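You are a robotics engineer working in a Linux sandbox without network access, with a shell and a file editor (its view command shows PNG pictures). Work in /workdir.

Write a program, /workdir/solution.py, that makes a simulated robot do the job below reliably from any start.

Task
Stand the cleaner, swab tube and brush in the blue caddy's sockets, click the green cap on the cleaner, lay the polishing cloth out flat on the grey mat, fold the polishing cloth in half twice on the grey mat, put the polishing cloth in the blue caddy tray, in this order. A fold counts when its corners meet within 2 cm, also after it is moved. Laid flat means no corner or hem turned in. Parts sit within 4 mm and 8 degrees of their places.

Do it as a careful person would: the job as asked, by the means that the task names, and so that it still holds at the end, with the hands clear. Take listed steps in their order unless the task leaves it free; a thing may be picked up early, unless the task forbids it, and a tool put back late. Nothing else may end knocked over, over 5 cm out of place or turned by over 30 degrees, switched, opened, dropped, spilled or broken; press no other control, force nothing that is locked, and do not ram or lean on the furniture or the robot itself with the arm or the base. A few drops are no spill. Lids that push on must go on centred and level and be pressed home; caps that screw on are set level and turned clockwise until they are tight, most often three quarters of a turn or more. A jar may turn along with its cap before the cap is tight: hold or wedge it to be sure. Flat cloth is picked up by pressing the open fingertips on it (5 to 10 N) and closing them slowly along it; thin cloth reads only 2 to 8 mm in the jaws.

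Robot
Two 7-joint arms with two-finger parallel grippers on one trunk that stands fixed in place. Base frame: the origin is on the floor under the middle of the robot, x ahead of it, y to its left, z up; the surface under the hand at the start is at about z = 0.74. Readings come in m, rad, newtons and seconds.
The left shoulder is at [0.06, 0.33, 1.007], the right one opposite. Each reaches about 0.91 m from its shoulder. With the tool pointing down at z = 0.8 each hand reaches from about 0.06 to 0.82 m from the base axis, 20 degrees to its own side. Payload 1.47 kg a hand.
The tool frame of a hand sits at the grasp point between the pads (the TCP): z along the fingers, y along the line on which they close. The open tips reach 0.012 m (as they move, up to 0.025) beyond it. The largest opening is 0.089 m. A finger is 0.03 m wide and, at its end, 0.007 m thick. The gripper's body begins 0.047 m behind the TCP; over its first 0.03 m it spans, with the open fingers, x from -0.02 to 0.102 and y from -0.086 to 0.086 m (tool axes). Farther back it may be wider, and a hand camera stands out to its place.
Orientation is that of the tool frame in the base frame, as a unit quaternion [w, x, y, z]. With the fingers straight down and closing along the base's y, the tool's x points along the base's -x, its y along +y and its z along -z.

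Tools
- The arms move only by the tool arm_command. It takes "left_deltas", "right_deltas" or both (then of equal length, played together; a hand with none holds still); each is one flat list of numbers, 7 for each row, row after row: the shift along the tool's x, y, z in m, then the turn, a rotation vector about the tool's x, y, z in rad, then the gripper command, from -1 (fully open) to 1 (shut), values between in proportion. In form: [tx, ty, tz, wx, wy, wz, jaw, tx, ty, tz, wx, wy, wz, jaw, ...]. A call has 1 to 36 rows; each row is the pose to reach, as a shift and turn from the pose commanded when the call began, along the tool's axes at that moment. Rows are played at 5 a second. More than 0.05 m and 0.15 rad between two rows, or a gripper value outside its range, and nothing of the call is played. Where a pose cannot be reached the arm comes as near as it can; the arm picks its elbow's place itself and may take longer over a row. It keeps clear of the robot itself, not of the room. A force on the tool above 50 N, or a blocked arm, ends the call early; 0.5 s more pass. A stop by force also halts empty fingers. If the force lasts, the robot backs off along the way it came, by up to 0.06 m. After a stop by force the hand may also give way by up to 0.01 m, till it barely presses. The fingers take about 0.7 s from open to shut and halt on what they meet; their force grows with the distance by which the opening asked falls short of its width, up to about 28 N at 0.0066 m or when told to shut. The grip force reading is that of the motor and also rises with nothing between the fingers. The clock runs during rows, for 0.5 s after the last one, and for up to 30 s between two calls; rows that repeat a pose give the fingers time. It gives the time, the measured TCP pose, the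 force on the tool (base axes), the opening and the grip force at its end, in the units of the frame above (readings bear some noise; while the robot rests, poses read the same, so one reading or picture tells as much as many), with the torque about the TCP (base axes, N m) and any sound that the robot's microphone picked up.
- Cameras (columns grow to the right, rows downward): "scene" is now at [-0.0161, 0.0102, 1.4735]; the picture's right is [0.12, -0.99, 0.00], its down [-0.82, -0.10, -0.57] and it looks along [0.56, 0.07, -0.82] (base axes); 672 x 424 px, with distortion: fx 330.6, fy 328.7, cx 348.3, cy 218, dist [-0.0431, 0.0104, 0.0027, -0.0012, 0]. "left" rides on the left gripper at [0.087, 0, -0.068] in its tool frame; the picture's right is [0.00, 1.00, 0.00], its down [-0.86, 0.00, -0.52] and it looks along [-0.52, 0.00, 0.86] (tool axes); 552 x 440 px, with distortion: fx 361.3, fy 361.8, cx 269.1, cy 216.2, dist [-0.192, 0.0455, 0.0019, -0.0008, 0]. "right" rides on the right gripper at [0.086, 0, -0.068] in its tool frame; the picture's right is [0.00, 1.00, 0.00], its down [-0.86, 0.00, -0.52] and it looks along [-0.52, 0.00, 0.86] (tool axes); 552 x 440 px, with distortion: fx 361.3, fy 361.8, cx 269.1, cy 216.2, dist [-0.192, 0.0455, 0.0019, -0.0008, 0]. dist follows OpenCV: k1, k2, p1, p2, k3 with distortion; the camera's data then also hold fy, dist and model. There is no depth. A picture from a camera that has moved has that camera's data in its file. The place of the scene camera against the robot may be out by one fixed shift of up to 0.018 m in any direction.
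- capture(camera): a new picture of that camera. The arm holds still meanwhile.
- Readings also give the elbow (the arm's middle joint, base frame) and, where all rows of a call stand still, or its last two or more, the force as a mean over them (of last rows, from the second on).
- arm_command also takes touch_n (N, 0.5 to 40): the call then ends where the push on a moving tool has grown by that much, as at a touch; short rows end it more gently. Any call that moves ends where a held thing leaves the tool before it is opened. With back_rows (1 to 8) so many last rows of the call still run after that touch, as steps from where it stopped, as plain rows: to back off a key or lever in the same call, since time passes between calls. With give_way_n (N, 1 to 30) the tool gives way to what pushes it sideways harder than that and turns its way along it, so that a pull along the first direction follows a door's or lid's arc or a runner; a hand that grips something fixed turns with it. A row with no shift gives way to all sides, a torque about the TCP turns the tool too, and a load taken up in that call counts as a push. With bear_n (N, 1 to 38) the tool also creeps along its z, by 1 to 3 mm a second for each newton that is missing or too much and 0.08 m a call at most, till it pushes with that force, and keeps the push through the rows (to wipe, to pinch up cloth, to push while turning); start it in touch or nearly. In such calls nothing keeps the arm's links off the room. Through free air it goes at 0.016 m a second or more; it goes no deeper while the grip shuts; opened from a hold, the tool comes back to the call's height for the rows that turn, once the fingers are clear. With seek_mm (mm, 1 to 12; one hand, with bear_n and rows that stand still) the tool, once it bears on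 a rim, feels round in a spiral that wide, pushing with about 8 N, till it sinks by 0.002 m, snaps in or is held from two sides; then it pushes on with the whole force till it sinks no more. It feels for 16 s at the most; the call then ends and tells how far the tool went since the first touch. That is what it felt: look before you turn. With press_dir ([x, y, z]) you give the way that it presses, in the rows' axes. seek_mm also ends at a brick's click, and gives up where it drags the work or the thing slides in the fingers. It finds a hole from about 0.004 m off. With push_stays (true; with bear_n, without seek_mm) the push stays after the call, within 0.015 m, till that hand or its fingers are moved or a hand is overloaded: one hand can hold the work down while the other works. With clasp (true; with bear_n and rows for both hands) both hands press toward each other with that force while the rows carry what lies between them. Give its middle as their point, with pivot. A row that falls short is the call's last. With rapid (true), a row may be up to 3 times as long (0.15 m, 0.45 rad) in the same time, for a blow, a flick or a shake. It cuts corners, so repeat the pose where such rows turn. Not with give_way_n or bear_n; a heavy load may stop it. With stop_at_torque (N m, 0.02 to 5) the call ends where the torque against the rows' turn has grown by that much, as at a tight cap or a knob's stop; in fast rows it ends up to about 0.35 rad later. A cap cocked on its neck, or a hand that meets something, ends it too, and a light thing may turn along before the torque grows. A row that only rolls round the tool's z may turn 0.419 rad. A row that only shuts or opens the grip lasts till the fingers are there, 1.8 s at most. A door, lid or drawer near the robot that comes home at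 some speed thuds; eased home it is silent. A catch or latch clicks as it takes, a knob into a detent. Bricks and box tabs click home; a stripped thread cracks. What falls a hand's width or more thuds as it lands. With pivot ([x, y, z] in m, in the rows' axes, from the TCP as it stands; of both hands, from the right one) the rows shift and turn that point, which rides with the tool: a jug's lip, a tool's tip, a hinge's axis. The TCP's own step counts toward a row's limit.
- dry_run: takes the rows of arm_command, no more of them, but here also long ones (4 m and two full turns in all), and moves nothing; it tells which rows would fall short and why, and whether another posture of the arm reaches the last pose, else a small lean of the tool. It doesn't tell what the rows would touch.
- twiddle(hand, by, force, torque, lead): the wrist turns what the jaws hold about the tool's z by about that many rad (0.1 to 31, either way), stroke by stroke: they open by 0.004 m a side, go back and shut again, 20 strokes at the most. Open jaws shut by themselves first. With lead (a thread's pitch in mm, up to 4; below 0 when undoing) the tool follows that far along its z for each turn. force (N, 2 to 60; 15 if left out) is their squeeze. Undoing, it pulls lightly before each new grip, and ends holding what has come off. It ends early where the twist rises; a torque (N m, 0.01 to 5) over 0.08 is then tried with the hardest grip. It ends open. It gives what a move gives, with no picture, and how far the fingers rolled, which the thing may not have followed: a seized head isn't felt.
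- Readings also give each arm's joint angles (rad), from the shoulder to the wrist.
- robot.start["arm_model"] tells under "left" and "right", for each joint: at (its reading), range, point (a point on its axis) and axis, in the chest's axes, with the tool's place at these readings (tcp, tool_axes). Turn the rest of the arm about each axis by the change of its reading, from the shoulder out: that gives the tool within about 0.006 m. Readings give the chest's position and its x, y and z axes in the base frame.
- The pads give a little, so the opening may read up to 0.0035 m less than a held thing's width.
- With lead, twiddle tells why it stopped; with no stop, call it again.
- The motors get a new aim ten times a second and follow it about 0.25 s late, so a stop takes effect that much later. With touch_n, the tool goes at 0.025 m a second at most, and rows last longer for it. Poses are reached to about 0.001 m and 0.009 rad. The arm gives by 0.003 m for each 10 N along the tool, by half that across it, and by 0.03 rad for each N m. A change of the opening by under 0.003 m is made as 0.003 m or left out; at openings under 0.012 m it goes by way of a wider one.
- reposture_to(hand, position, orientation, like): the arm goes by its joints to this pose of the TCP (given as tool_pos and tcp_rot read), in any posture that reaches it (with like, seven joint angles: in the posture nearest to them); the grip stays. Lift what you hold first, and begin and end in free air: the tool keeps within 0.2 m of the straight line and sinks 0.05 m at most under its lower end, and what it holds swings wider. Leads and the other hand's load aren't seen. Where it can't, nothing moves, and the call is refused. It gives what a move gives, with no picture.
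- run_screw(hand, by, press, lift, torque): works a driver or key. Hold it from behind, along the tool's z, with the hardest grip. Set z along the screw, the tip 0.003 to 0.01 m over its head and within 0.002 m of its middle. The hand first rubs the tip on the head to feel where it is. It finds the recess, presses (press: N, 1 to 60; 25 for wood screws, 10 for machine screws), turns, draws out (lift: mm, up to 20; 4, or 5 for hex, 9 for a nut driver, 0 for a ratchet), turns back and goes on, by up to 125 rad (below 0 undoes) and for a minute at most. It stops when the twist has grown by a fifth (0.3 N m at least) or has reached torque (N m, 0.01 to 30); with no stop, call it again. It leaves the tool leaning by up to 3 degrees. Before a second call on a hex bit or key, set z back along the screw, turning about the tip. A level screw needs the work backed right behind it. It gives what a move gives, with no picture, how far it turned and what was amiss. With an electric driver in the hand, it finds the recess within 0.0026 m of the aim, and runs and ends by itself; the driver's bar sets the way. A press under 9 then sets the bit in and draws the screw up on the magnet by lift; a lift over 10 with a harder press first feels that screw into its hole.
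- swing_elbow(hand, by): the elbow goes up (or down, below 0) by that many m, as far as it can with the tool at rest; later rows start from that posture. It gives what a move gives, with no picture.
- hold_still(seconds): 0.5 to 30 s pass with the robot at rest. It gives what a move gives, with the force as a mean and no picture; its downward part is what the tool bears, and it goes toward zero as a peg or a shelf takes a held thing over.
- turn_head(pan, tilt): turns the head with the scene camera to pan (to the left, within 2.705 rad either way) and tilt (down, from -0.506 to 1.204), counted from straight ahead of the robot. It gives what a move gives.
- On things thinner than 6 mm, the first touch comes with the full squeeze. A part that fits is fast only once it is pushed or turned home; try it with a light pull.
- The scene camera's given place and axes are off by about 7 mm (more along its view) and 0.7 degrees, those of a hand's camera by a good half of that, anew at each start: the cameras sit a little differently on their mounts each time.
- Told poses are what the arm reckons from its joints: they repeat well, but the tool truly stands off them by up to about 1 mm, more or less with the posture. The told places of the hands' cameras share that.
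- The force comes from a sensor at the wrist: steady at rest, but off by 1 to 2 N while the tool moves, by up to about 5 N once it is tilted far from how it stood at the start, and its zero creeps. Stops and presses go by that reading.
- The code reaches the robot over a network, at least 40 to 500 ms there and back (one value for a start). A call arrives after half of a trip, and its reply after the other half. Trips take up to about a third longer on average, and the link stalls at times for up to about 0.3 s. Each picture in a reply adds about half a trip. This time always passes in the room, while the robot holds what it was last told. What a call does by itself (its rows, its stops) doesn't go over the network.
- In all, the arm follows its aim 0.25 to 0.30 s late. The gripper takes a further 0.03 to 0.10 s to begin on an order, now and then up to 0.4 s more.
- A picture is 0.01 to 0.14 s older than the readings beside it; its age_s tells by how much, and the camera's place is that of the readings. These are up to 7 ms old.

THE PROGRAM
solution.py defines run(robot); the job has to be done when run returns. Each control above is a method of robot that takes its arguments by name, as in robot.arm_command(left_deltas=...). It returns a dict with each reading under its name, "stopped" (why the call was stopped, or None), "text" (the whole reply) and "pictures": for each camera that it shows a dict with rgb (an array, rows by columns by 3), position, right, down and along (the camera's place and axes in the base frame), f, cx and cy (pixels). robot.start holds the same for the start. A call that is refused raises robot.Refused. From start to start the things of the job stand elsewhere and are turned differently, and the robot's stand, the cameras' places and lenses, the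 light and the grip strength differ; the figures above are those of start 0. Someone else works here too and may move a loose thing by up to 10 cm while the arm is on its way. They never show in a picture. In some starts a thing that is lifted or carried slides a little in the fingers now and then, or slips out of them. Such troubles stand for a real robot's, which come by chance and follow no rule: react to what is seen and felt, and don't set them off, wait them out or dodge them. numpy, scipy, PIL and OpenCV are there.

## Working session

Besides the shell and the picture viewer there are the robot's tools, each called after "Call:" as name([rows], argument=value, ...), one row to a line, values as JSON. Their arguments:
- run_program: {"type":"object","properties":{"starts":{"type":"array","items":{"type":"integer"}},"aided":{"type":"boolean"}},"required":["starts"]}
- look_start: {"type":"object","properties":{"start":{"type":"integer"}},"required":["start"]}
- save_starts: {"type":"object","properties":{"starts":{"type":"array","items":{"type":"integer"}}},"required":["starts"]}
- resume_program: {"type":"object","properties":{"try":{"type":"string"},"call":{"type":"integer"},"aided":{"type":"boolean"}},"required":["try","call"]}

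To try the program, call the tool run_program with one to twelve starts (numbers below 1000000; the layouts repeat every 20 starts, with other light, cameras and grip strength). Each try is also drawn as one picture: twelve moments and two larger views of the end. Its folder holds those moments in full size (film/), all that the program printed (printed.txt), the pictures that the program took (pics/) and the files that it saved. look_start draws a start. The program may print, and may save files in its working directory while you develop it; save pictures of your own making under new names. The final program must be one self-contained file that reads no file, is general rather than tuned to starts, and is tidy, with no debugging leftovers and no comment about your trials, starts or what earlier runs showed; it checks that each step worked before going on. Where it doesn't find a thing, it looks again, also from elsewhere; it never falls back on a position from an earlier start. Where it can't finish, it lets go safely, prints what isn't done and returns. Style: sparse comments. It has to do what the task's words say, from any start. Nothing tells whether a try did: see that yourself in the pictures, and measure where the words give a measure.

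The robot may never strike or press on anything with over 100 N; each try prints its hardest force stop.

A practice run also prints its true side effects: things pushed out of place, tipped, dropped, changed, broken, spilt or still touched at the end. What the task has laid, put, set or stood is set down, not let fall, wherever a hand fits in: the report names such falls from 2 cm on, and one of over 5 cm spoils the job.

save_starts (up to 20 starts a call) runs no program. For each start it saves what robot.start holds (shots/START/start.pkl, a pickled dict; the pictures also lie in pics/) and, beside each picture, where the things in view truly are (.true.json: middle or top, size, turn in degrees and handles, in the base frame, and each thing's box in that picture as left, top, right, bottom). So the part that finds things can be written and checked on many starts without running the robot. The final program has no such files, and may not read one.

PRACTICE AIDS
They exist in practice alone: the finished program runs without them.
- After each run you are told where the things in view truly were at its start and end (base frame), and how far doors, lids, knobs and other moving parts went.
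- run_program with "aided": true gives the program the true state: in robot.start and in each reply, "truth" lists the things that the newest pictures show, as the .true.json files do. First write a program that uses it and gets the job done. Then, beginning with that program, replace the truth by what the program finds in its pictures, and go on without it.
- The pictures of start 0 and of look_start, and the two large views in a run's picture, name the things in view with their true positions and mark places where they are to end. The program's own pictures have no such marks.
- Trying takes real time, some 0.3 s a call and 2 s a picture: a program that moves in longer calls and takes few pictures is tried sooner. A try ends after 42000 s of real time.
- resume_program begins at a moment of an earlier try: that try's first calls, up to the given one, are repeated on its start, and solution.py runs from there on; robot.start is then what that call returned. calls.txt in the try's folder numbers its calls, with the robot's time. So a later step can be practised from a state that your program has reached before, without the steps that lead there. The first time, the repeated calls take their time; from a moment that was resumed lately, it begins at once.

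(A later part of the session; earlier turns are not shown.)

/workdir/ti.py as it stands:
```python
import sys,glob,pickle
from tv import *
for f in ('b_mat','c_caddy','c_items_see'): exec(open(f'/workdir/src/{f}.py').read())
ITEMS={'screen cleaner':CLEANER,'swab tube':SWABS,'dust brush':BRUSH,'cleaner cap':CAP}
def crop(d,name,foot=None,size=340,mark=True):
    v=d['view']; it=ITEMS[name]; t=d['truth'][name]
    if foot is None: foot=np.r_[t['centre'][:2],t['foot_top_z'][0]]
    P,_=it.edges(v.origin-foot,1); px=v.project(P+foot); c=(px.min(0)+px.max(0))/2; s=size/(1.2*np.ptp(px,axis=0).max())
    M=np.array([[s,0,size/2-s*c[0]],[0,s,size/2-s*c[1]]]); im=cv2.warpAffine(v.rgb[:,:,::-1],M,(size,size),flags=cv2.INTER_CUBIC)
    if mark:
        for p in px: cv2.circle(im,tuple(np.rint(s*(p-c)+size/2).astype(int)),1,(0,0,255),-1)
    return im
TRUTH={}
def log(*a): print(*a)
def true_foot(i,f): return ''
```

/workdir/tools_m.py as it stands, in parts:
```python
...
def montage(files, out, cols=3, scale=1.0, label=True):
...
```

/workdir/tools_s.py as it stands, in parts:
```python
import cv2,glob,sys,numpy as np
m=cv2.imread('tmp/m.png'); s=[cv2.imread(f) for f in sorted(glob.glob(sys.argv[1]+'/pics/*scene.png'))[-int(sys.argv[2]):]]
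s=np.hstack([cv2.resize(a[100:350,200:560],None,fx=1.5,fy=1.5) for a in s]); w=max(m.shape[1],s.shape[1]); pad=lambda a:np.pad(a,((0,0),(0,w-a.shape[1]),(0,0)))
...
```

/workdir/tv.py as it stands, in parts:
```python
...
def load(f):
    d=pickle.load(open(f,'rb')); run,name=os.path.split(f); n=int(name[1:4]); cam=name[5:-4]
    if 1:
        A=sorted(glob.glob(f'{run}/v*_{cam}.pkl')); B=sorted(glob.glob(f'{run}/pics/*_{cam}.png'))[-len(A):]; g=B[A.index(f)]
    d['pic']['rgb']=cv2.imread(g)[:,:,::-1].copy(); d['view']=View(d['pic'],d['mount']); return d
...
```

Call:
run_program(starts=[0,2,5,6,7,10,13,14,15,17,18,19], aided=true)

```text
start 0: the program ran to its end; ended at 121 s after 63 calls; force stops 0; side effects: clean bottle is still touched; picture: runs/020_start0/film.png
truly, at the start (base frame, m): screen cleaner middle [0.37, -0.151, 0.791], turned -142.0 degrees; swab tube middle [0.369, -0.209, 0.779], turned -95.0 degrees; dust brush middle [0.379, -0.258, 0.79], turned -109.0 degrees; cleaner cap middle [0.378, -0.349, 0.754], turned -97.0 degrees; polishing cloth middle [0.536, 0.263, 0.756], its own corners [[0.495, 0.224, 0.741], [0.555, 0.179, 0.755], [0.592, 0.328, 0.743], [0.468, 0.287, 0.741]], 27% lying open; grey mat top [0.52, 0.04, 0.74], turned -90.0 degrees; blue caddy tray top [0.525, -0.265, 0.744], turned -90.0 degrees; cleaning caddy middle [0.553, -0.265, 0.756], turned -90.0 degrees; bench supply middle [0.546, -0.53, 0.81], turned -90.0 degrees
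truly, at the end (base frame, m): screen cleaner middle [0.657, -0.195, 0.831], turned 130.0 degrees; swab tube middle [0.369, -0.209, 0.779], turned -95.0 degrees; dust brush middle [0.379, -0.258, 0.79], turned -109.0 degrees; cleaner cap middle [0.378, -0.349, 0.754], turned -97.0 degrees; polishing cloth middle [0.536, 0.263, 0.756], its own corners [[0.495, 0.224, 0.741], [0.555, 0.179, 0.755], [0.592, 0.328, 0.743], [0.468, 0.287, 0.741]], 27% lying open; grey mat top [0.52, 0.04, 0.74], turned -90.0 degrees; blue caddy tray top [0.525, -0.265, 0.744], turned -90.0 degrees; cleaning caddy middle [0.553, -0.265, 0.756], turned -90.0 degrees; dead battery middle [0.416, 0.438, 0.742], turned -90.0 degrees; smartphone cover middle [0.435, 0.52, 0.744], turned -90.0 degrees; coil plate middle [0.555, 0.52, 0.743], turned -90.0 degrees; bench supply middle [0.546, -0.53, 0.81], turned -90.0 degrees; connector bracket middle [0.625, 0.52, 0.742], turned -90.0 degrees; new battery middle [0.426, 0.775, 0.754], turned -90.0 degrees

start 2: the program ran to its end; ended at 190 s after 95 calls; force stops 0; side effects: none; picture: runs/020_start2/film.png
truly, at the start (base frame, m): screen cleaner middle [0.334, -0.077, 0.791], turned -174.0 degrees; swab tube middle [0.319, 0.025, 0.779], turned 59.0 degrees; dust brush middle [0.353, -0.272, 0.79], turned -119.0 degrees; cleaner cap middle [0.386, -0.149, 0.754], turned 160.0 degrees; polishing cloth middle [0.481, 0.357, 0.756], its own corners [[0.452, 0.328, 0.741], [0.505, 0.28, 0.752], [0.574, 0.447, 0.741], [0.433, 0.388, 0.741]], 25% lying open; grey mat top [0.52, 0.14, 0.74], turned -90.0 degrees; blue caddy tray top [0.525, -0.165, 0.744], turned -90.0 degrees; cleaning caddy middle [0.553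, -0.165, 0.756], turned -90.0 degrees; bench supply middle [0.546, -0.43, 0.81], turned -90.0 degrees; dead battery middle [0.416, 0.538, 0.742], turned -90.0 degrees; red test lead middle [0.38, -0.466, 0.743]
truly, at the end (base frame, m): screen cleaner middle [0.334, -0.077, 0.791], turned -174.0 degrees; swab tube middle [0.319, 0.025, 0.779], turned 59.0 degrees; dust brush middle [0.353, -0.272, 0.79], turned -119.0 degrees; cleaner cap middle [0.386, -0.149, 0.754], turned 160.0 degrees; polishing cloth middle [0.481, 0.357, 0.756], its own corners [[0.452, 0.328, 0.741], [0.505, 0.28, 0.752], [0.574, 0.447, 0.741], [0.433, 0.388, 0.741]], 25% lying open; grey mat top [0.52, 0.14, 0.74], turned -90.0 degrees; dead battery middle [0.416, 0.538, 0.742], turned -90.0 degrees; cleaning caddy middle [0.553, -0.165, 0.756], turned -90.0 degrees; smartphone cover middle [0.435, 0.62, 0.744], turned -90.0 degrees; coil plate middle [0.555, 0.62, 0.743], turned -90.0 degrees; connector bracket middle [0.625, 0.62, 0.742], turned -90.0 degrees; bench supply middle [0.546, -0.43, 0.81], turned -90.0 degrees; red test lead middle [0.38, -0.466, 0.743]; black test lead middle [0.275, -0.466, 0.743]; new battery middle [0.426, 0.875, 0.754], turned -90.0 degrees; battery rest middle [0.42, 0.875, 0.746], turned -90.0 degrees

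start 5: the program ran to its end; ended at 198 s after 118 calls; force stops 0; side effects: none; picture: runs/020_start5/film.png
truly, at the start (base frame, m): screen cleaner middle [0.325, -0.28, 0.791], turned -158.0 degrees; swab tube middle [0.302, -0.218, 0.779], turned -124.0 degrees; dust brush middle [0.33, -0.348, 0.79], turned -97.0 degrees; cleaner cap middle [0.314, -0.416, 0.754], turned 96.0 degrees; polishing cloth middle [0.446, 0.241, 0.756], its own corners [[0.394, 0.224, 0.741], [0.415, 0.157, 0.748], [0.576, 0.285, 0.741], [0.393, 0.288, 0.741]], 29% lying open; grey mat top [0.47, -0.01, 0.74], turned -90.0 degrees; blue caddy tray top [0.475, -0.315, 0.744], turned -90.0 degrees; cleaning caddy middle [0.503, -0.315, 0.756], turned -90.0 degrees; bench supply middle [0.496, -0.58, 0.81], turned -90.0 degrees; red test lead middle [0.33, -0.616, 0.743]
truly, at the end (base frame, m): screen cleaner middle [0.603, -0.254, 0.795], turned -107.0 degrees; swab tube middle [0.601, -0.323, 0.783], turned -120.0 degrees; dust brush middle [0.6, -0.386, 0.794], turned -115.0 degrees; cleaner cap middle [0.603, -0.254, 0.837], turned 107.0 degrees; polishing cloth middle [0.446, 0.241, 0.756], its own corners [[0.394, 0.224, 0.741], [0.415, 0.157, 0.748], [0.576, 0.285, 0.741], [0.393, 0.288, 0.741]], 29% lying open; grey mat top [0.47, -0.01, 0.74], turned -90.0 degrees; blue caddy tray top [0.474, -0.317, 0.744], turned -91.0 degrees; dead battery middle [0.366, 0.388, 0.742], turned -90.0 degrees; smartphone cover middle [0.385, 0.47, 0.744], turned -90.0 degrees; coil plate middle [0.505, 0.47, 0.743], turned -90.0 degrees; cleaning caddy middle [0.502, -0.318, 0.756], turned -91.0 degrees; connector bracket middle [0.575, 0.47, 0.742],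 turned -90.0 degrees; bench supply middle [0.496, -0.58, 0.81], turned -90.0 degrees; new battery middle [0.376, 0.725, 0.754], turned -90.0 degrees

start 6: the program ran to its end; ended at 219 s after 127 calls; force stops 0; side effects: none; picture: runs/020_start6/film.png
truly, at the start (base frame, m): screen cleaner middle [0.353, -0.292, 0.791], turned -147.0 degrees; swab tube middle [0.329, -0.114, 0.779], turned 2.0 degrees; dust brush middle [0.339, -0.352, 0.79], turned -95.0 degrees; cleaner cap middle [0.351, -0.198, 0.754], turned 52.0 degrees; polishing cloth middle [0.564, 0.255, 0.757], its own corners [[0.529, 0.235, 0.741], [0.561, 0.177, 0.751], [0.685, 0.326, 0.741], [0.515, 0.292, 0.747]], 24% lying open; grey mat top [0.52, 0.04, 0.74], turned -90.0 degrees; blue caddy tray top [0.525, -0.265, 0.744], turned -90.0 degrees; cleaning caddy middle [0.553, -0.265, 0.756], turned -90.0 degrees; bench supply middle [0.546, -0.53, 0.81], turned -90.0 degrees; dead battery middle [0.416, 0.438, 0.742], turned -90.0 degrees
truly, at the end (base frame, m): screen cleaner middle [0.654, -0.202, 0.795], turned 146.0 degrees; swab tube middle [0.654, -0.271, 0.783], turned -42.0 degrees; dust brush middle [0.653, -0.334, 0.794], turned -96.0 degrees; cleaner cap middle [0.654, -0.202, 0.837], turned 3.0 degrees; polishing cloth middle [0.564, 0.255, 0.757], its own corners [[0.529, 0.235, 0.741], [0.561, 0.177, 0.751], [0.685, 0.326, 0.741], [0.515, 0.292, 0.747]], 24% lying open; grey mat top [0.52, 0.04, 0.74], turned -90.0 degrees; blue caddy tray top [0.526, -0.266, 0.744], turned -91.0 degrees; dead battery middle [0.416, 0.438, 0.742], turned -90.0 degrees; smartphone cover middle [0.435, 0.52, 0.744], turned -90.0 degrees; cleaning caddy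 middle [0.554, -0.266, 0.756], turned -91.0 degrees; coil plate middle [0.555, 0.52, 0.743], turned -90.0 degrees; bench supply middle [0.546, -0.53, 0.81], turned -90.0 degrees; connector bracket middle [0.625, 0.52, 0.742], turned -90.0 degrees; new battery middle [0.426, 0.775, 0.754], turned -90.0 degrees

start 7: the program ran to its end; ended at 203 s after 95 calls; force stops 0; side effects: none; picture: runs/020_start7/film.png
truly, at the start (base frame, m): screen cleaner middle [0.435, -0.113, 0.791], turned -132.0 degrees; swab tube middle [0.382, -0.188, 0.779], turned -85.0 degrees; dust brush middle [0.441, -0.308, 0.79], turned -93.0 degrees; cleaner cap middle [0.435, -0.177, 0.754], turned -52.0 degrees; polishing cloth middle [0.584, 0.313, 0.757], its own corners [[0.542, 0.283, 0.741], [0.589, 0.221, 0.754], [0.686, 0.385, 0.741], [0.533, 0.351, 0.749]], 26% lying open; grey mat top [0.57, 0.09, 0.74], turned -90.0 degrees; blue caddy tray top [0.575, -0.215, 0.744], turned -90.0 degrees; cleaning caddy middle [0.603, -0.215, 0.756], turned -90.0 degrees; dead battery middle [0.466, 0.488, 0.742], turned -90.0 degrees; bench supply middle [0.596, -0.48, 0.81], turned -90.0 degrees; smartphone cover middle [0.485, 0.57, 0.744], turned -90.0 degrees
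truly, at the end (base frame, m): screen cleaner middle [0.435, -0.113, 0.791], turned -132.0 degrees; swab tube middle [0.382, -0.188, 0.779], turned -85.0 degrees; dust brush middle [0.441, -0.308, 0.79], turned -93.0 degrees; cleaner cap middle [0.435, -0.177, 0.754], turned -52.0 degrees; polishing cloth middle [0.584, 0.313, 0.757], its own corners [[0.542, 0.283, 0.741], [0.589, 0.221, 0.754], [0.686, 0.385, 0.741], [0.533, 0.351, 0.749]], 26% lying open; grey mat top [0.57, 0.09, 0.74], turned -90.0 degrees; blue caddy tray top [0.575, -0.215, 0.744], turned -90.0 degrees; cleaning caddy middle [0.603, -0.215, 0.756], turned -90.0 degrees; dead battery middle [0.466, 0.488, 0.742], turned -90.0 degrees; smartphone cover middle [0.485, 0.57, 0.744], turned -90.0 degrees; coil plate middle [0.605, 0.57, 0.743], turned -90.0 degrees; bench supply middle [0.596, -0.48, 0.81], turned -90.0 degrees; connector bracket middle [0.675, 0.57, 0.742], turned -90.0 degrees; red test lead middle [0.43, -0.516, 0.743]; black test lead middle [0.325, -0.516, 0.743]

start 10: the program ran to its end; ended at 118 s after 63 calls; force stops 0; side effects: clean bottle is still touched; picture: runs/020_start10/film.png
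truly, at the start (base frame, m): screen cleaner middle [0.313, -0.19, 0.791], turned -40.0 degrees; swab tube middle [0.374, -0.369, 0.779], turned -124.0 degrees; dust brush middle [0.374, -0.463, 0.79], turned -110.0 degrees; cleaner cap middle [0.351, -0.26, 0.754], turned -159.0 degrees; polishing cloth middle [0.486, 0.166, 0.757], its own corners [[0.439, 0.134, 0.741], [0.491, 0.079, 0.754], [0.604, 0.237, 0.741], [0.433, 0.211, 0.741]], 28% lying open; grey mat top [0.52, -0.06, 0.74], turned -90.0 degrees; blue caddy tray top [0.525, -0.365, 0.744], turned -90.0 degrees; cleaning caddy middle [0.553, -0.365, 0.756], turned -90.0 degrees; bench supply middle [0.545, -0.63, 0.81], turned -90.0 degrees; dead battery middle [0.417, 0.338, 0.742], turned -90.0 degrees
truly, at the end (base frame, m): screen cleaner middle [0.656, -0.306, 0.831], turned -12.0 degrees; swab tube middle [0.374, -0.369, 0.779], turned -124.0 degrees; dust brush middle [0.374, -0.463, 0.79], turned -110.0 degrees; cleaner cap middle [0.351, -0.26, 0.754], turned -159.0 degrees; polishing cloth middle [0.486, 0.166, 0.757], its own corners [[0.439, 0.134, 0.741], [0.491, 0.079, 0.754], [0.604, 0.237, 0.741], [0.433, 0.211, 0.741]], 28% lying open; grey mat top [0.52, -0.06, 0.74], turned -90.0 degrees; blue caddy tray top [0.525, -0.365, 0.744], turned -90.0 degrees; cleaning caddy middle [0.553, -0.365, 0.756], turned -90.0 degrees; dead battery middle [0.417, 0.338, 0.742], turned -90.0 degrees; smartphone cover middle [0.435, 0.42, 0.744], turned -90.0 degrees; bench supply middle [0.545, -0.63, 0.81], turned -90.0 degrees; coil plate middle [0.555, 0.42, 0.743], turned -90.0 degrees; connector bracket middle [0.625, 0.42, 0.742], turned -90.0 degrees

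start 13: the program ran to its end; ended at 203 s after 100 calls; force stops 0; side effects: clean bottle is still touched; clean cap is still touched; picture: runs/020_start13/film.png
truly, at the start (base frame, m): screen cleaner middle [0.357, -0.076, 0.791], turned -83.0 degrees; swab tube middle [0.359, -0.183, 0.779], turned -101.0 degrees; dust brush middle [0.357, -0.243, 0.79], turned -53.0 degrees; cleaner cap middle [0.387, -0.132, 0.754], turned -86.0 degrees; polishing cloth middle [0.511, 0.389, 0.757], its own corners [[0.469, 0.345, 0.741], [0.538, 0.306, 0.756], [0.598, 0.487, 0.741], [0.444, 0.405, 0.755]], 30% lying open; grey mat top [0.52, 0.14, 0.74], turned -90.0 degrees; blue caddy tray top [0.525, -0.165, 0.744], turned -90.0 degrees; cleaning caddy middle [0.553, -0.165, 0.756], turned -90.0 degrees; bench supply middle [0.546, -0.43, 0.81], turned -90.0 degrees; red test lead middle [0.38, -0.466, 0.743]; dead battery middle [0.416, 0.538, 0.742], turned -90.0 degrees; black test lead middle [0.275, -0.466, 0.743]
truly, at the end (base frame, m): screen cleaner middle [0.657, -0.099, 0.795], turned 164.0 degrees; swab tube middle [0.655, -0.169, 0.783], turned 75.0 degrees; dust brush middle [0.655, -0.231, 0.794], turned -50.0 degrees; cleaner cap middle [0.659, -0.099, 0.838], turned -83.0 degrees; polishing cloth middle [0.511, 0.389, 0.757], its own corners [[0.469, 0.345, 0.741], [0.538, 0.306, 0.756], [0.598, 0.487, 0.741], [0.444, 0.405, 0.755]], 30% lying open; grey mat top [0.52, 0.14, 0.74], turned -90.0 degrees; blue caddy tray top [0.527, -0.165, 0.744], turned -90.0 degrees; cleaning caddy middle [0.555, -0.165, 0.756], turned -90.0 degrees; dead battery middle [0.416, 0.538, 0.742], turned -90.0 degrees; smartphone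 cover middle [0.435, 0.62, 0.744], turned -90.0 degrees; coil plate middle [0.555, 0.62, 0.743], turned -90.0 degrees; bench supply middle [0.546, -0.43, 0.81], turned -90.0 degrees; connector bracket middle [0.625, 0.62, 0.742], turned -90.0 degrees; new battery middle [0.426, 0.875, 0.754], turned -90.0 degrees

start 14: the program ran to its end; ended at 202 s after 115 calls; force stops 0; side effects: none; picture: runs/020_start14/film.png
truly, at the start (base frame, m): screen cleaner middle [0.404, -0.188, 0.791], turned 57.0 degrees; swab tube middle [0.403, -0.3, 0.779], turned 142.0 degrees; dust brush middle [0.419, -0.243, 0.79], turned -64.0 degrees; cleaner cap middle [0.38, -0.392, 0.754], turned -8.0 degrees; polishing cloth middle [0.618, 0.264, 0.757], its own corners [[0.553, 0.256, 0.741], [0.587, 0.181, 0.747], [0.701, 0.295, 0.741], [0.577, 0.323, 0.741]], 25% lying open; grey mat top [0.57, 0.04, 0.74], turned -90.0 degrees; blue caddy tray top [0.575, -0.265, 0.744], turned -90.0 degrees; cleaning caddy middle [0.603, -0.265, 0.756], turned -90.0 degrees; bench supply middle [0.596, -0.53, 0.81], turned -90.0 degrees; red test lead middle [0.43, -0.566, 0.743]; black test lead middle [0.325, -0.566, 0.743]; dead battery middle [0.466, 0.438, 0.742], turned -90.0 degrees
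truly, at the end (base frame, m): screen cleaner middle [0.704, -0.201, 0.795], turned -46.0 degrees; swab tube middle [0.703, -0.271, 0.783], turned 132.0 degrees; dust brush middle [0.702, -0.334, 0.794], turned -64.0 degrees; cleaner cap middle [0.704, -0.201, 0.837], turned 3.0 degrees; polishing cloth middle [0.618, 0.264, 0.757], its own corners [[0.553, 0.256, 0.741], [0.587, 0.181, 0.747], [0.701, 0.295, 0.741], [0.577, 0.323, 0.741]], 25% lying open; grey mat top [0.57, 0.04, 0.74], turned -90.0 degrees; blue caddy tray top [0.575, -0.266, 0.744], turned -91.0 degrees; dead battery middle [0.466, 0.438, 0.742], turned -90.0 degrees; smartphone cover middle [0.485, 0.52, 0.744], turned -90.0 degrees; cleaning caddy middle [0.603, -0.266, 0.756], turned -91.0 degrees; coil plate middle [0.605, 0.52, 0.743], turned -90.0 degrees; bench supply middle [0.596, -0.53, 0.81], turned -90.0 degrees; connector bracket middle [0.675, 0.52, 0.742], turned -90.0 degrees

start 15: the program ran to its end; ended at 201 s after 106 calls; force stops 0; side effects: none; picture: runs/020_start15/film.png
truly, at the start (base frame, m): screen cleaner middle [0.279, -0.139, 0.791], turned 65.0 degrees; swab tube middle [0.313, -0.321, 0.779], turned 31.0 degrees; dust brush middle [0.317, -0.41, 0.79], turned -94.0 degrees; cleaner cap middle [0.31, -0.244, 0.754], turned -110.0 degrees; polishing cloth middle [0.517, 0.23, 0.758], its own corners [[0.455, 0.215, 0.741], [0.514, 0.146, 0.741], [0.584, 0.293, 0.741], [0.453, 0.269, 0.744]], 26% lying open; grey mat top [0.47, -0.01, 0.74], turned -90.0 degrees; blue caddy tray top [0.475, -0.315, 0.744], turned -90.0 degrees; cleaning caddy middle [0.503, -0.315, 0.756], turned -90.0 degrees; bench supply middle [0.496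, -0.58, 0.81], turned -90.0 degrees; dead battery middle [0.366, 0.388, 0.742], turned -90.0 degrees
truly, at the end (base frame, m): screen cleaner middle [0.603, -0.25, 0.795], turned 59.0 degrees; swab tube middle [0.603, -0.32, 0.783], turned 54.0 degrees; dust brush middle [0.603, -0.383, 0.794], turned -92.0 degrees; cleaner cap middle [0.603, -0.25, 0.837], turned -145.0 degrees; polishing cloth middle [0.517, 0.23, 0.758], its own corners [[0.455, 0.215, 0.741], [0.514, 0.146, 0.741], [0.584, 0.293, 0.741], [0.453, 0.269, 0.744]], 26% lying open; grey mat top [0.47, -0.01, 0.74], turned -90.0 degrees; blue caddy tray top [0.475, -0.316, 0.744], turned -90.0 degrees; dead battery middle [0.366, 0.388, 0.742], turned -90.0 degrees; smartphone cover middle [0.385, 0.47, 0.744], turned -90.0 degrees; coil plate middle [0.505, 0.47, 0.743], turned -90.0 degrees; cleaning caddy middle [0.503, -0.316, 0.756], turned -90.0 degrees; connector bracket middle [0.575, 0.47, 0.742], turned -90.0 degrees; bench supply middle [0.496, -0.58, 0.81], turned -90.0 degrees; new battery middle [0.376, 0.725, 0.754], turned -90.0 degrees; battery rest middle [0.37, 0.725, 0.746], turned -90.0 degrees

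start 17: the program ran to its end; ended at 190 s after 103 calls; force stops 0; side effects: none; picture: runs/020_start17/film.png
truly, at the start (base frame, m): screen cleaner middle [0.342, -0.255, 0.791], turned -141.0 degrees; swab tube middle [0.389, -0.398, 0.779], turned 104.0 degrees; dust brush middle [0.336, -0.435, 0.79], turned -92.0 degrees; cleaner cap middle [0.344, -0.329, 0.754], turned -74.0 degrees; polishing cloth middle [0.574, 0.15, 0.758], its own corners [[0.52, 0.123, 0.741], [0.585, 0.059, 0.752], [0.663, 0.223, 0.741], [0.529, 0.188, 0.743]], 26% lying open; grey mat top [0.52, -0.06, 0.74], turned -90.0 degrees; blue caddy tray top [0.525, -0.365, 0.744], turned -90.0 degrees; bench supply middle [0.546, -0.63, 0.81], turned -90.0 degrees; cleaning caddy middle [0.553, -0.365, 0.756], turned -90.0 degrees; red test lead middle [0.38, -0.666, 0.743]; black test lead middle [0.275, -0.666, 0.743]; bench meter middle [0.55, -0.8, 0.79], turned -90.0 degrees
truly, at the end (base frame, m): screen cleaner middle [0.654, -0.299, 0.795], turned 150.0 degrees; swab tube middle [0.654, -0.368, 0.783], turned 123.0 degrees; dust brush middle [0.654, -0.431, 0.794], turned -93.0 degrees; cleaner cap middle [0.654, -0.299, 0.837], turned -124.0 degrees; polishing cloth middle [0.574, 0.15, 0.758], its own corners [[0.52, 0.123, 0.741], [0.585, 0.059, 0.752], [0.663, 0.223, 0.741], [0.529, 0.188, 0.743]], 26% lying open; grey mat top [0.52, -0.06, 0.74], turned -90.0 degrees; blue caddy tray top [0.526, -0.365, 0.744], turned -90.0 degrees; dead battery middle [0.416, 0.338, 0.742], turned -90.0 degrees; smartphone cover middle [0.435, 0.42, 0.744], turned -90.0 degrees; cleaning caddy middle [0.554, -0.365, 0.756], turned -90.0 degrees;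 coil plate middle [0.555, 0.42, 0.743], turned -90.0 degrees; bench supply middle [0.546, -0.63, 0.81], turned -90.0 degrees; connector bracket middle [0.625, 0.42, 0.742], turned -90.0 degrees; new battery middle [0.426, 0.675, 0.754], turned -90.0 degrees

start 18: the program ran to its end; ended at 256 s after 130 calls; force stops 0; side effects: none; picture: runs/020_start18/film.png
truly, at the start (base frame, m): screen cleaner middle [0.438, -0.236, 0.791], turned 112.0 degrees; swab tube middle [0.461, -0.131, 0.779], turned 27.0 degrees; dust brush middle [0.444, -0.293, 0.79], turned -79.0 degrees; cleaner cap middle [0.457, -0.349, 0.754], turned -131.0 degrees; polishing cloth middle [0.703, 0.346, 0.756], its own corners [[0.658, 0.314, 0.741], [0.714, 0.262, 0.747], [0.808, 0.425, 0.741], [0.655, 0.374, 0.741]], 27% lying open; grey mat top [0.62, 0.09, 0.74], turned -90.0 degrees; blue caddy tray top [0.625, -0.215, 0.744], turned -90.0 degrees; cleaning caddy middle [0.653, -0.215, 0.756], turned -90.0 degrees; bench supply middle [0.646, -0.48, 0.81], turned -90.0 degrees; black test lead middle [0.375, -0.516, 0.743]
truly, at the end (base frame, m): screen cleaner middle [0.754, -0.151, 0.795], turned 8.0 degrees; swab tube middle [0.753, -0.22, 0.783], turned 24.0 degrees; dust brush middle [0.753, -0.282, 0.794], turned 97.0 degrees; cleaner cap middle [0.754, -0.151, 0.837], turned -131.0 degrees; polishing cloth middle [0.703, 0.346, 0.756], its own corners [[0.658, 0.314, 0.741], [0.714, 0.262, 0.747], [0.808, 0.425, 0.741], [0.655, 0.374, 0.741]], 27% lying open; grey mat top [0.62, 0.09, 0.74], turned -90.0 degrees; blue caddy tray top [0.626, -0.215, 0.744], turned -91.0 degrees; dead battery middle [0.516, 0.488, 0.742], turned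 -90.0 degrees; cleaning caddy middle [0.654, -0.215, 0.756], turned -91.0 degrees; smartphone cover middle [0.535, 0.57, 0.744], turned -90.0 degrees; bench supply middle [0.646, -0.48, 0.81], turned -90.0 degrees; coil plate middle [0.655, 0.57, 0.743], turned -90.0 degrees

start 19: the program ran to its end; ended at 159 s after 64 calls; force stops 0; side effects: none; picture: runs/020_start19/film.png
truly, at the start (base frame, m): screen cleaner middle [0.417, -0.118, 0.791], turned 22.0 degrees; swab tube middle [0.368, 0.069, 0.779], turned -60.0 degrees; dust brush middle [0.444, -0.301, 0.79], turned -62.0 degrees; cleaner cap middle [0.359, -0.153, 0.754], turned -97.0 degrees; polishing cloth middle [0.552, 0.302, 0.756], its own corners [[0.516, 0.27, 0.741], [0.572, 0.221, 0.753], [0.653, 0.388, 0.741], [0.495, 0.334, 0.741]], 25% lying open; grey mat top [0.57, 0.09, 0.74], turned -90.0 degrees; blue caddy tray top [0.575, -0.215, 0.744], turned -90.0 degrees; dead battery middle [0.466, 0.488, 0.742], turned -90.0 degrees; cleaning caddy middle [0.603, -0.215, 0.756], turned -90.0 degrees; smartphone cover middle [0.485, 0.57, 0.744], turned -90.0 degrees; coil plate middle [0.605, 0.57, 0.743], turned -90.0 degrees; bench supply middle [0.596, -0.48, 0.81], turned -90.0 degrees
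truly, at the end (base frame, m): screen cleaner middle [0.417, -0.118, 0.791], turned 22.0 degrees; swab tube middle [0.368, 0.069, 0.779], turned -60.0 degrees; cleaner cap middle [0.359, -0.153, 0.754], turned -97.0 degrees; polishing cloth middle [0.552, 0.302, 0.756], its own corners [[0.516, 0.27, 0.741], [0.572, 0.221, 0.753], [0.653, 0.388, 0.741], [0.495, 0.334, 0.741]], 25% lying open; grey mat top [0.57, 0.09, 0.74], turned -90.0 degrees; blue caddy tray top [0.575, -0.215, 0.744], turned -90.0 degrees; dead battery middle [0.466, 0.488, 0.742], turned -90.0 degrees; smartphone cover middle [0.485, 0.57, 0.744], turned -90.0 degrees; coil plate middle [0.605, 0.57, 0.743], turned -90.0 degrees; connector bracket middle [0.675, 0.57, 0.742], turned -90.0 degrees; cleaning caddy middle [0.603, -0.215, 0.756], turned -90.0 degrees
```

```bash
cd /workdir && for s in 0 2 7 10 13 19; do echo "== $s"; grep -E "TOUCH|CADDY|FIND|AIM|SEAT|CAP|PLACED|Unfin|Error|NOT" runs/020_start$s/log.txt | sed 's/  */ /g' | cut -c1-140 | (if [ $s = 13 ]; then tail -8; else head -24; fi); done
```

```text
== 0
[5] TOUCH 0.739800097999804
[23] CADDY [ 0.5497 -0.2641] 0.0 [0.553, -0.265, 0.756]
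[27] FIND cleaner 2 0.25 1.0 0.54 [ 0.3687 -0.1509 0.7394] err [-1.3 0.1 -0.6]
[27] FIND swab tube 2 0.25 1.0 0.64 [ 0.3683 -0.2095 0.7394] err [-0.7 -0.5 -0.6]
[27] FIND brush 2 0.25 1.0 0.57 [ 0.3787 -0.2575 0.7394] err [-0.3 0.5 -0.6]
[27] FIND cap 2 0.25 1.0 0.61 [ 0.3773 -0.3491 0.7394] err [-0.7 -0.1 -0.6]
[30] FIND cleaner 1 0.012 1.0 0.51 [ 0.3691 -0.1499 0.7394] err [-0.9 1.1 -0.6]
[33] FIND cleaner 1 0.012 0.04 0.5 [ 0.3693 -0.1515 0.7394] err [-0.7 -0.5 -0.6]
[39] FIND cleaner 1 0.009 0.03 0.73 [ 0.6476 -0.1982 0.8479] err [-1.4 -0.2 -1.1]
[39] AIM [ 0.6533 -0.1989] [ 0.6497 -0.1976] [ 0.6476 -0.1982 0.8479] [ 0.6498 -0.1976 0.9097]
[41] SEAT 0.024899999999999922 [-0.6 0.2 0.5] [-0.08 0.1 0. ]
[44] SEAT 0.025699999999999945 [-0.5 -0.2 0.7] [-0.05 0.08 0. ]
[47] SEAT 0.027699999999999947 [-0.1 0.2 1.1] [-0.05 -0.01 0. ]
[50] SEAT 0.02749999999999997 [-0.3 0. 0. ] [-0.06 0. 0.02]
[53] SEAT 0.027799999999999936 [-0.5 0.3 0.6] [-0.04 -0.07 0. ]
[56] SEAT 0.027699999999999947 [ 0.3 -0.2 1.3] [0.03 0.01 0. ]
[59] SEAT 0.027699999999999947 [ 0.3 -0.1 0.7] [0.03 0.08 0.01]
[62] SEAT 0.027899999999999925 [-1. -0.5 1.4] [0.03 0.01 0.02]
[63] NOT IN
 log('NOT IN'); raise Unfinished("not in")
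<run_path>.Unfinished: not in
== 2
[5] TOUCH 0.7400003919905922
[23] CADDY [ 0.5503 -0.1621] 0.0 [0.553, -0.165, 0.756]
[27] FIND cleaner 2 0.25 1.0 0.55 [ 0.3337 -0.0759 0.7382] err [-0.3 1.1 -1.8]
[27] FIND swab tube 2 0.25 1.0 0.74 [0.3177 0.0259 0.7382] err [-1.3 0.9 -1.8]
[27] FIND brush 2 0.25 1.0 0.56 [ 0.3555 -0.2703 0.7382] err [ 2.5 1.7 -1.8]
[27] FIND cap 2 0.25 1.0 0.56 [ 0.3863 -0.1477 0.7382] err [ 0.3 1.3 -1.8]
[30] FIND cleaner 1 0.012 1.0 0.49 [ 0.3341 -0.0761 0.7382] err [ 0.1 0.9 -1.8]
[33] FIND cleaner 1 0.012 0.04 0.33 [ 0.3119 -0.0777 0.7382] err [-22.1 -0.7 -1.8]
[39] FIND cleaner 2 0.25 1.0 0.55 [ 0.3337 -0.0759 0.7382] err [-0.3 1.1 -1.8]
[39] FIND swab tube 2 0.25 1.0 0.75 [0.3177 0.0259 0.7382] err [-1.3 0.9 -1.8]
[39] FIND brush 2 0.25 1.0 0.58 [ 0.3551 -0.2705 0.7382] err [ 2.1 1.5 -1.8]
[39] FIND cap 2 0.25 1.0 0.56 [ 0.3863 -0.1477 0.7382] err [ 0.3 1.3 -1.8]
[42] FIND cleaner 1 0.012 1.0 0.51 [ 0.3341 -0.0761 0.7382] err [ 0.1 0.9 -1.8]
[45] FIND cleaner 1 0.012 0.04 0.33 [ 0.3117 -0.0773 0.7382] err [-22.3 -0.3 -1.8]
[51] FIND cleaner 2 0.25 1.0 0.57 [ 0.3329 -0.0757 0.7382] err [-1.1 1.3 -1.8]
[51] FIND swab tube 2 0.25 1.0 0.75 [0.3175 0.0259 0.7382] err [-1.5 0.9 -1.8]
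[51] FIND brush 2 0.25 1.0 0.57 [ 0.3551 -0.2707 0.7382] err [ 2.1 1.3 -1.8]
[51] FIND cap 2 0.25 1.0 0.56 [ 0.3861 -0.1479 0.7382] err [ 0.1 1.1 -1.8]
[54] FIND cleaner 1 0.012 1.0 0.49 [ 0.3343 -0.0761 0.7382] err [ 0.3 0.9 -1.8]
[57] FIND cleaner 1 0.012 0.04 0.33 [ 0.3119 -0.0779 0.7382] err [-22.1 -0.9 -1.8]
[63] FIND cleaner 2 0.25 1.0 0.56 [ 0.3327 -0.0755 0.7382] err [-1.3 1.5 -1.8]
[63] FIND swab tube 2 0.25 1.0 0.74 [0.3175 0.0261 0.7382] err [-1.5 1.1 -1.8]
[63] FIND brush 2 0.25 1.0 0.57 [ 0.3549 -0.2707 0.7382] err [ 1.9 1.3 -1.8]
[63] FIND cap 2 0.25 1.0 0.56 [ 0.3861 -0.1479 0.7382] err [ 0.1 1.1 -1.8]
== 7
[5] TOUCH 0.740200195999216
[23] CADDY [ 0.6013 -0.2127] 0.026179938779914945 [0.603, -0.215, 0.756]
[27] FIND cleaner 2 0.25 1.0 0.42 [ 0.4345 -0.1111 0.7365] err [-0.5 1.9 -3.5]
[27] FIND swab tube 2 0.25 1.0 0.73 [ 0.3819 -0.1881 0.7365] err [-0.1 -0.1 -3.5]
[27] FIND brush 2 0.25 1.0 0.54 [ 0.4441 -0.3067 0.7365] err [ 3.1 1.3 -3.5]
[27] FIND cap 2 0.25 1.0 0.53 [ 0.4353 -0.1761 0.7365] err [ 0.3 0.9 -3.5]
[30] FIND cleaner 1 0.012 1.0 0.52 [ 0.4379 -0.1105 0.7365] err [ 2.9 2.5 -3.5]
[33] FIND cleaner 1 0.012 0.04 0.31 [ 0.4339 -0.1311 0.7365] err [ -1.1 -18.1 -3.5]
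[39] FIND cleaner 2 0.25 1.0 0.41 [ 0.4343 -0.1111 0.7365] err [-0.7 1.9 -3.5]
[39] FIND swab tube 2 0.25 1.0 0.73 [ 0.3817 -0.1879 0.7365] err [-0.3 0.1 -3.5]
[39] FIND brush 2 0.25 1.0 0.54 [ 0.4441 -0.3065 0.7365] err [ 3.1 1.5 -3.5]
[39] FIND cap 2 0.25 1.0 0.51 [ 0.4355 -0.1759 0.7365] err [ 0.5 1.1 -3.5]
[42] FIND cleaner 1 0.012 1.0 0.52 [ 0.4377 -0.1107 0.7365] err [ 2.7 2.3 -3.5]
[45] FIND cleaner 1 0.012 0.04 0.31 [ 0.4335 -0.1311 0.7365] err [ -1.5 -18.1 -3.5]
[51] FIND cleaner 2 0.25 1.0 0.4 [ 0.4349 -0.1113 0.7365] err [-0.1 1.7 -3.5]
[51] FIND swab tube 2 0.25 1.0 0.73 [ 0.3819 -0.1879 0.7365] err [-0.1 0.1 -3.5]
[51] FIND brush 2 0.25 1.0 0.53 [ 0.4441 -0.3065 0.7365] err [ 3.1 1.5 -3.5]
[51] FIND cap 2 0.25 1.0 0.51 [ 0.4355 -0.1759 0.7365] err [ 0.5 1.1 -3.5]
[54] FIND cleaner 1 0.012 1.0 0.52 [ 0.4377 -0.1107 0.7365] err [ 2.7 2.3 -3.5]
[57] FIND cleaner 1 0.012 0.04 0.32 [ 0.4343 -0.1277 0.7365] err [ -0.7 -14.7 -3.5]
[63] FIND cleaner 2 0.25 1.0 0.41 [ 0.4345 -0.1113 0.7365] err [-0.5 1.7 -3.5]
[63] FIND swab tube 2 0.25 1.0 0.74 [ 0.3819 -0.1881 0.7365] err [-0.1 -0.1 -3.5]
[63] FIND brush 2 0.25 1.0 0.54 [ 0.4443 -0.3067 0.7365] err [ 3.3 1.3 -3.5]
[63] FIND cap 2 0.25 1.0 0.52 [ 0.4355 -0.1761 0.7365] err [ 0.5 0.9 -3.5]
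== 10
[5] TOUCH 0.7397000979994119
[23] CADDY [ 0.5506 -0.3647] 0.0 [0.553, -0.365, 0.756]
[27] FIND cleaner 2 0.25 1.0 0.63 [ 0.3122 -0.1909 0.7402] err [-0.8 -0.9 0.2]
[27] FIND swab tube 2 0.25 1.0 0.58 [ 0.3734 -0.3697 0.7402] err [-0.6 -0.7 0.2]
[27] FIND brush 2 0.25 1.0 0.54 [ 0.3748 -0.4629 0.7402] err [0.8 0.1 0.2]
[27] FIND cap 2 0.25 1.0 0.6 [ 0.3502 -0.2609 0.7402] err [-0.8 -0.9 0.2]
[30] FIND cleaner 1 0.012 1.0 0.5 [ 0.313 -0.1897 0.7402] err [0. 0.3 0.2]
[33] FIND cleaner 1 0.012 0.04 0.38 [ 0.3124 -0.1895 0.7402] err [-0.6 0.5 0.2]
[39] FIND cleaner 1 0.009 0.03 0.62 [ 0.6498 -0.298 0.8507] err [-1.2 0. -0.3]
[39] AIM [ 0.654 -0.2999] [ 0.6506 -0.2982] [ 0.6498 -0.298 0.8507] [ 0.6508 -0.2986 0.9132]
[41] SEAT 0.024600000000000066 [-0.5 -0.1 0.4] [0.01 0.04 0. ]
[44] SEAT 0.02639999999999998 [-0.5 0.3 1.1] [0.05 0.01 0. ]
[47] SEAT 0.0252 [-0.4 1.1 1.1] [ 0.15 0.04 -0.01]
[50] SEAT 0.02650000000000008 [-0.2 1.2 1.1] [0.11 0.03 0.01]
[53] SEAT 0.027900000000000036 [-0.2 -0.1 1.4] [ 0. -0.02 0. ]
[56] SEAT 0.027800000000000047 [ 0.4 -0.5 0.8] [ 0.05 0.04 -0.01]
[59] SEAT 0.028000000000000025 [ 0.2 -0.1 0.9] [0.04 0.03 0. ]
[62] SEAT 0.027900000000000036 [-0.2 -0.1 1.1] [0.01 0.01 0.01]
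[63] NOT IN
 log('NOT IN'); raise Unfinished("not in")
<run_path>.Unfinished: not in
== 13
[96] FIND cap 1 0.009 0.03 0.45 [ 0.6513 -0.0993 0.8897] err [ 0.3 -1.3 0.7]
[96] FIND cleaner 1 0.012 1.0 0.46 [ 0.6555 -0.1004 0.7446] err [ 1.5 -1.4 0.6]
[96] AIM [ 0.6555 -0.1004 0.7446] [ 0.6517 -0.0982] [ 0.6513 -0.0993 0.8897] [ 0.6509 -0.0979 0.9204]
[98] SEAT 0.007200000000000095 [-0.1 -0.1 -0.6] [0.01 0.02 0. ]
[100] CAP False 0.06969999999999998
[100] NOT IN
 log('NOT IN'); raise Unfinished("not in")
<run_path>.Unfinished: not in
== 19
[5] TOUCH 0.7402006369891713
[23] CADDY [ 0.6011 -0.2141] 0.0 [0.603, -0.215, 0.756]
[27] FIND cleaner 2 0.25 1.0 0.12 [ 0.4019 -0.2265 0.739 ] err [ -15.1 -108.5 -1. ]
[27] FIND swab tube 2 0.25 1.0 0.3 [ 0.4461 -0.3047 0.739 ] err [ 78.1 -373.7 -1. ]
[27] FIND brush 2 0.25 1.0 0.36 [ 0.4459 -0.3007 0.739 ] err [ 1.9 0.3 -1. ]
[27] FIND cap 2 0.25 1.0 0.61 [ 0.3583 -0.1533 0.739 ] err [-0.7 -0.3 -1. ]
[31] FIND cleaner 2 0.25 1.0 0.12 [ 0.2477 -0.4297 0.739 ] err [-169.3 -311.7 -1. ]
[31] FIND swab tube 2 0.25 1.0 0.38 [0.3685 0.0673 0.739 ] err [ 0.5 -1.7 -1. ]
[31] FIND brush 2 0.25 1.0 0.39 [ 0.4455 -0.3005 0.739 ] err [ 1.5 0.5 -1. ]
[31] FIND cap 2 0.25 1.0 0.41 [ 0.3581 -0.1537 0.739 ] err [-0.9 -0.7 -1. ]
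[35] FIND cleaner 2 0.25 1.0 0.12 [0.4057 0.1991 0.739 ] err [-11.3 317.1 -1. ]
[35] FIND swab tube 2 0.25 1.0 0.75 [0.3683 0.0683 0.739 ] err [ 0.3 -0.7 -1. ]
[35] FIND brush 2 0.25 1.0 0.12 [0.3585 0.0697 0.739 ] err [-85.5 370.7 -1. ]
[35] FIND cap 2 0.25 1.0 0.24 [ 0.3555 -0.1557 0.739 ] err [-3.5 -2.7 -1. ]
[39] FIND cleaner 2 0.25 1.0 0.28 [ 0.4167 -0.1185 0.739 ] err [-0.3 -0.5 -1. ]
[39] FIND swab tube 2 0.25 1.0 0.32 [ 0.4457 -0.3053 0.739 ] err [ 77.7 -374.3 -1. ]
[39] FIND brush 2 0.25 1.0 0.43 [ 0.4467 -0.3009 0.739 ] err [ 2.7 0.1 -1. ]
[39] FIND cap 2 0.25 1.0 0.7 [ 0.3593 -0.1537 0.739 ] err [ 0.3 -0.7 -1. ]
[42] FIND cleaner 1 0.012 1.0 0.15 [ 0.4185 -0.1187 0.739 ] err [ 1.5 -0.7 -1. ]
[48] FIND cleaner 2 0.25 1.0 0.11 [ 0.3759 -0.1283 0.739 ] err [-41.1 -10.3 -1. ]
[48] FIND swab tube 2 0.25 1.0 0.3 [ 0.4455 -0.3047 0.739 ] err [ 77.5 -373.7 -1. ]
[48] FIND brush 2 0.25 1.0 0.37 [ 0.4457 -0.3007 0.739 ] err [ 1.7 0.3 -1. ]
[48] FIND cap 2 0.25 1.0 0.6 [ 0.3581 -0.1533 0.739 ] err [-0.9 -0.3 -1. ]
[52] FIND cleaner 2 0.25 1.0 0.1 [0.3855 0.0159 0.739 ] err [-31.5 133.9 -1. ]
```

```bash
cd /workdir && for s in 5 6 13 14 15 17 18; do echo "== $s" $(grep -E "SEAT" runs/020_start$s/log.txt | awk '{printf "%.3f ", $3}') $(grep -E "CAP|PLACED|snap" runs/020_start$s/log.txt | sed -E 's/.*(snap)/\1/; s/^\[[0-9]+\] //' | cut -c1-22 | tr '\n' ' '); done; tail -12 runs/020_start13/log.txt | head -7 | cut -c1-250; python - <<'E'
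from ti import *
ims=[]
for f in ('020_start2/v033','020_start7/v033','020_start19/v025','020_start19/v027','020_start19/v042','020_start0/v039'):
    d=load(f'runs/{f}_right.pkl'); im=d['pic']['rgb'][:,:,::-1].copy(); cv2.putText(im,f,(4,14),0,0.5,(0,0,255),1); ims.append(im)
montage(ims,'tmp/m.png',3,0.85)
E
```

```text
== 5 0.025 0.024 0.000 0.024 0.025 0.024 -0.000 -0.001 0.008 PLACED cleaner True PLACED swab tube True PLACED brush True snap CAP True 0.06659999999 PLACED cap True
== 6 0.025 0.025 0.025 0.024 0.025 0.025 0.024 -0.001 -0.000 0.025 -0.000 0.008 PLACED cleaner True PLACED swab tube True PLACED brush True snap CAP True 0.07000000000 PLACED cap True
== 13 0.000 0.000 0.025 0.000 0.007 PLACED cleaner True PLACED swab tube True PLACED brush True CAP False 0.0696999999
== 14 0.000 0.025 0.000 0.000 0.008 PLACED cleaner True PLACED swab tube True PLACED brush True snap CAP True 0.07030000000 PLACED cap True
== 15 0.025 0.000 -0.000 -0.000 0.008 PLACED cleaner True PLACED swab tube True PLACED brush True snap CAP True 0.07150000000 PLACED cap True
== 17 -0.000 0.000 -0.000 0.008 PLACED cleaner True PLACED swab tube True PLACED brush True snap CAP True 0.0695 PLACED cap True
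== 18 0.025 0.000 0.001 0.001 0.002 PLACED cleaner True PLACED swab tube True PLACED brush True snap CAP True 0.07340000000 PLACED cap True
[100] Traceback (most recent call last):
  File "solution.py", line 1308, in run
    j.survey(); p = Packing(j); p.pack(); p.find_caddy()
                                ~~~~~~^^
  File "solution.py", line 887, in pack
    self.place(item, order[k + 1:])
    ~~~~~~~~~~^^^^^^^^^^^^^^^^^^^^^
```

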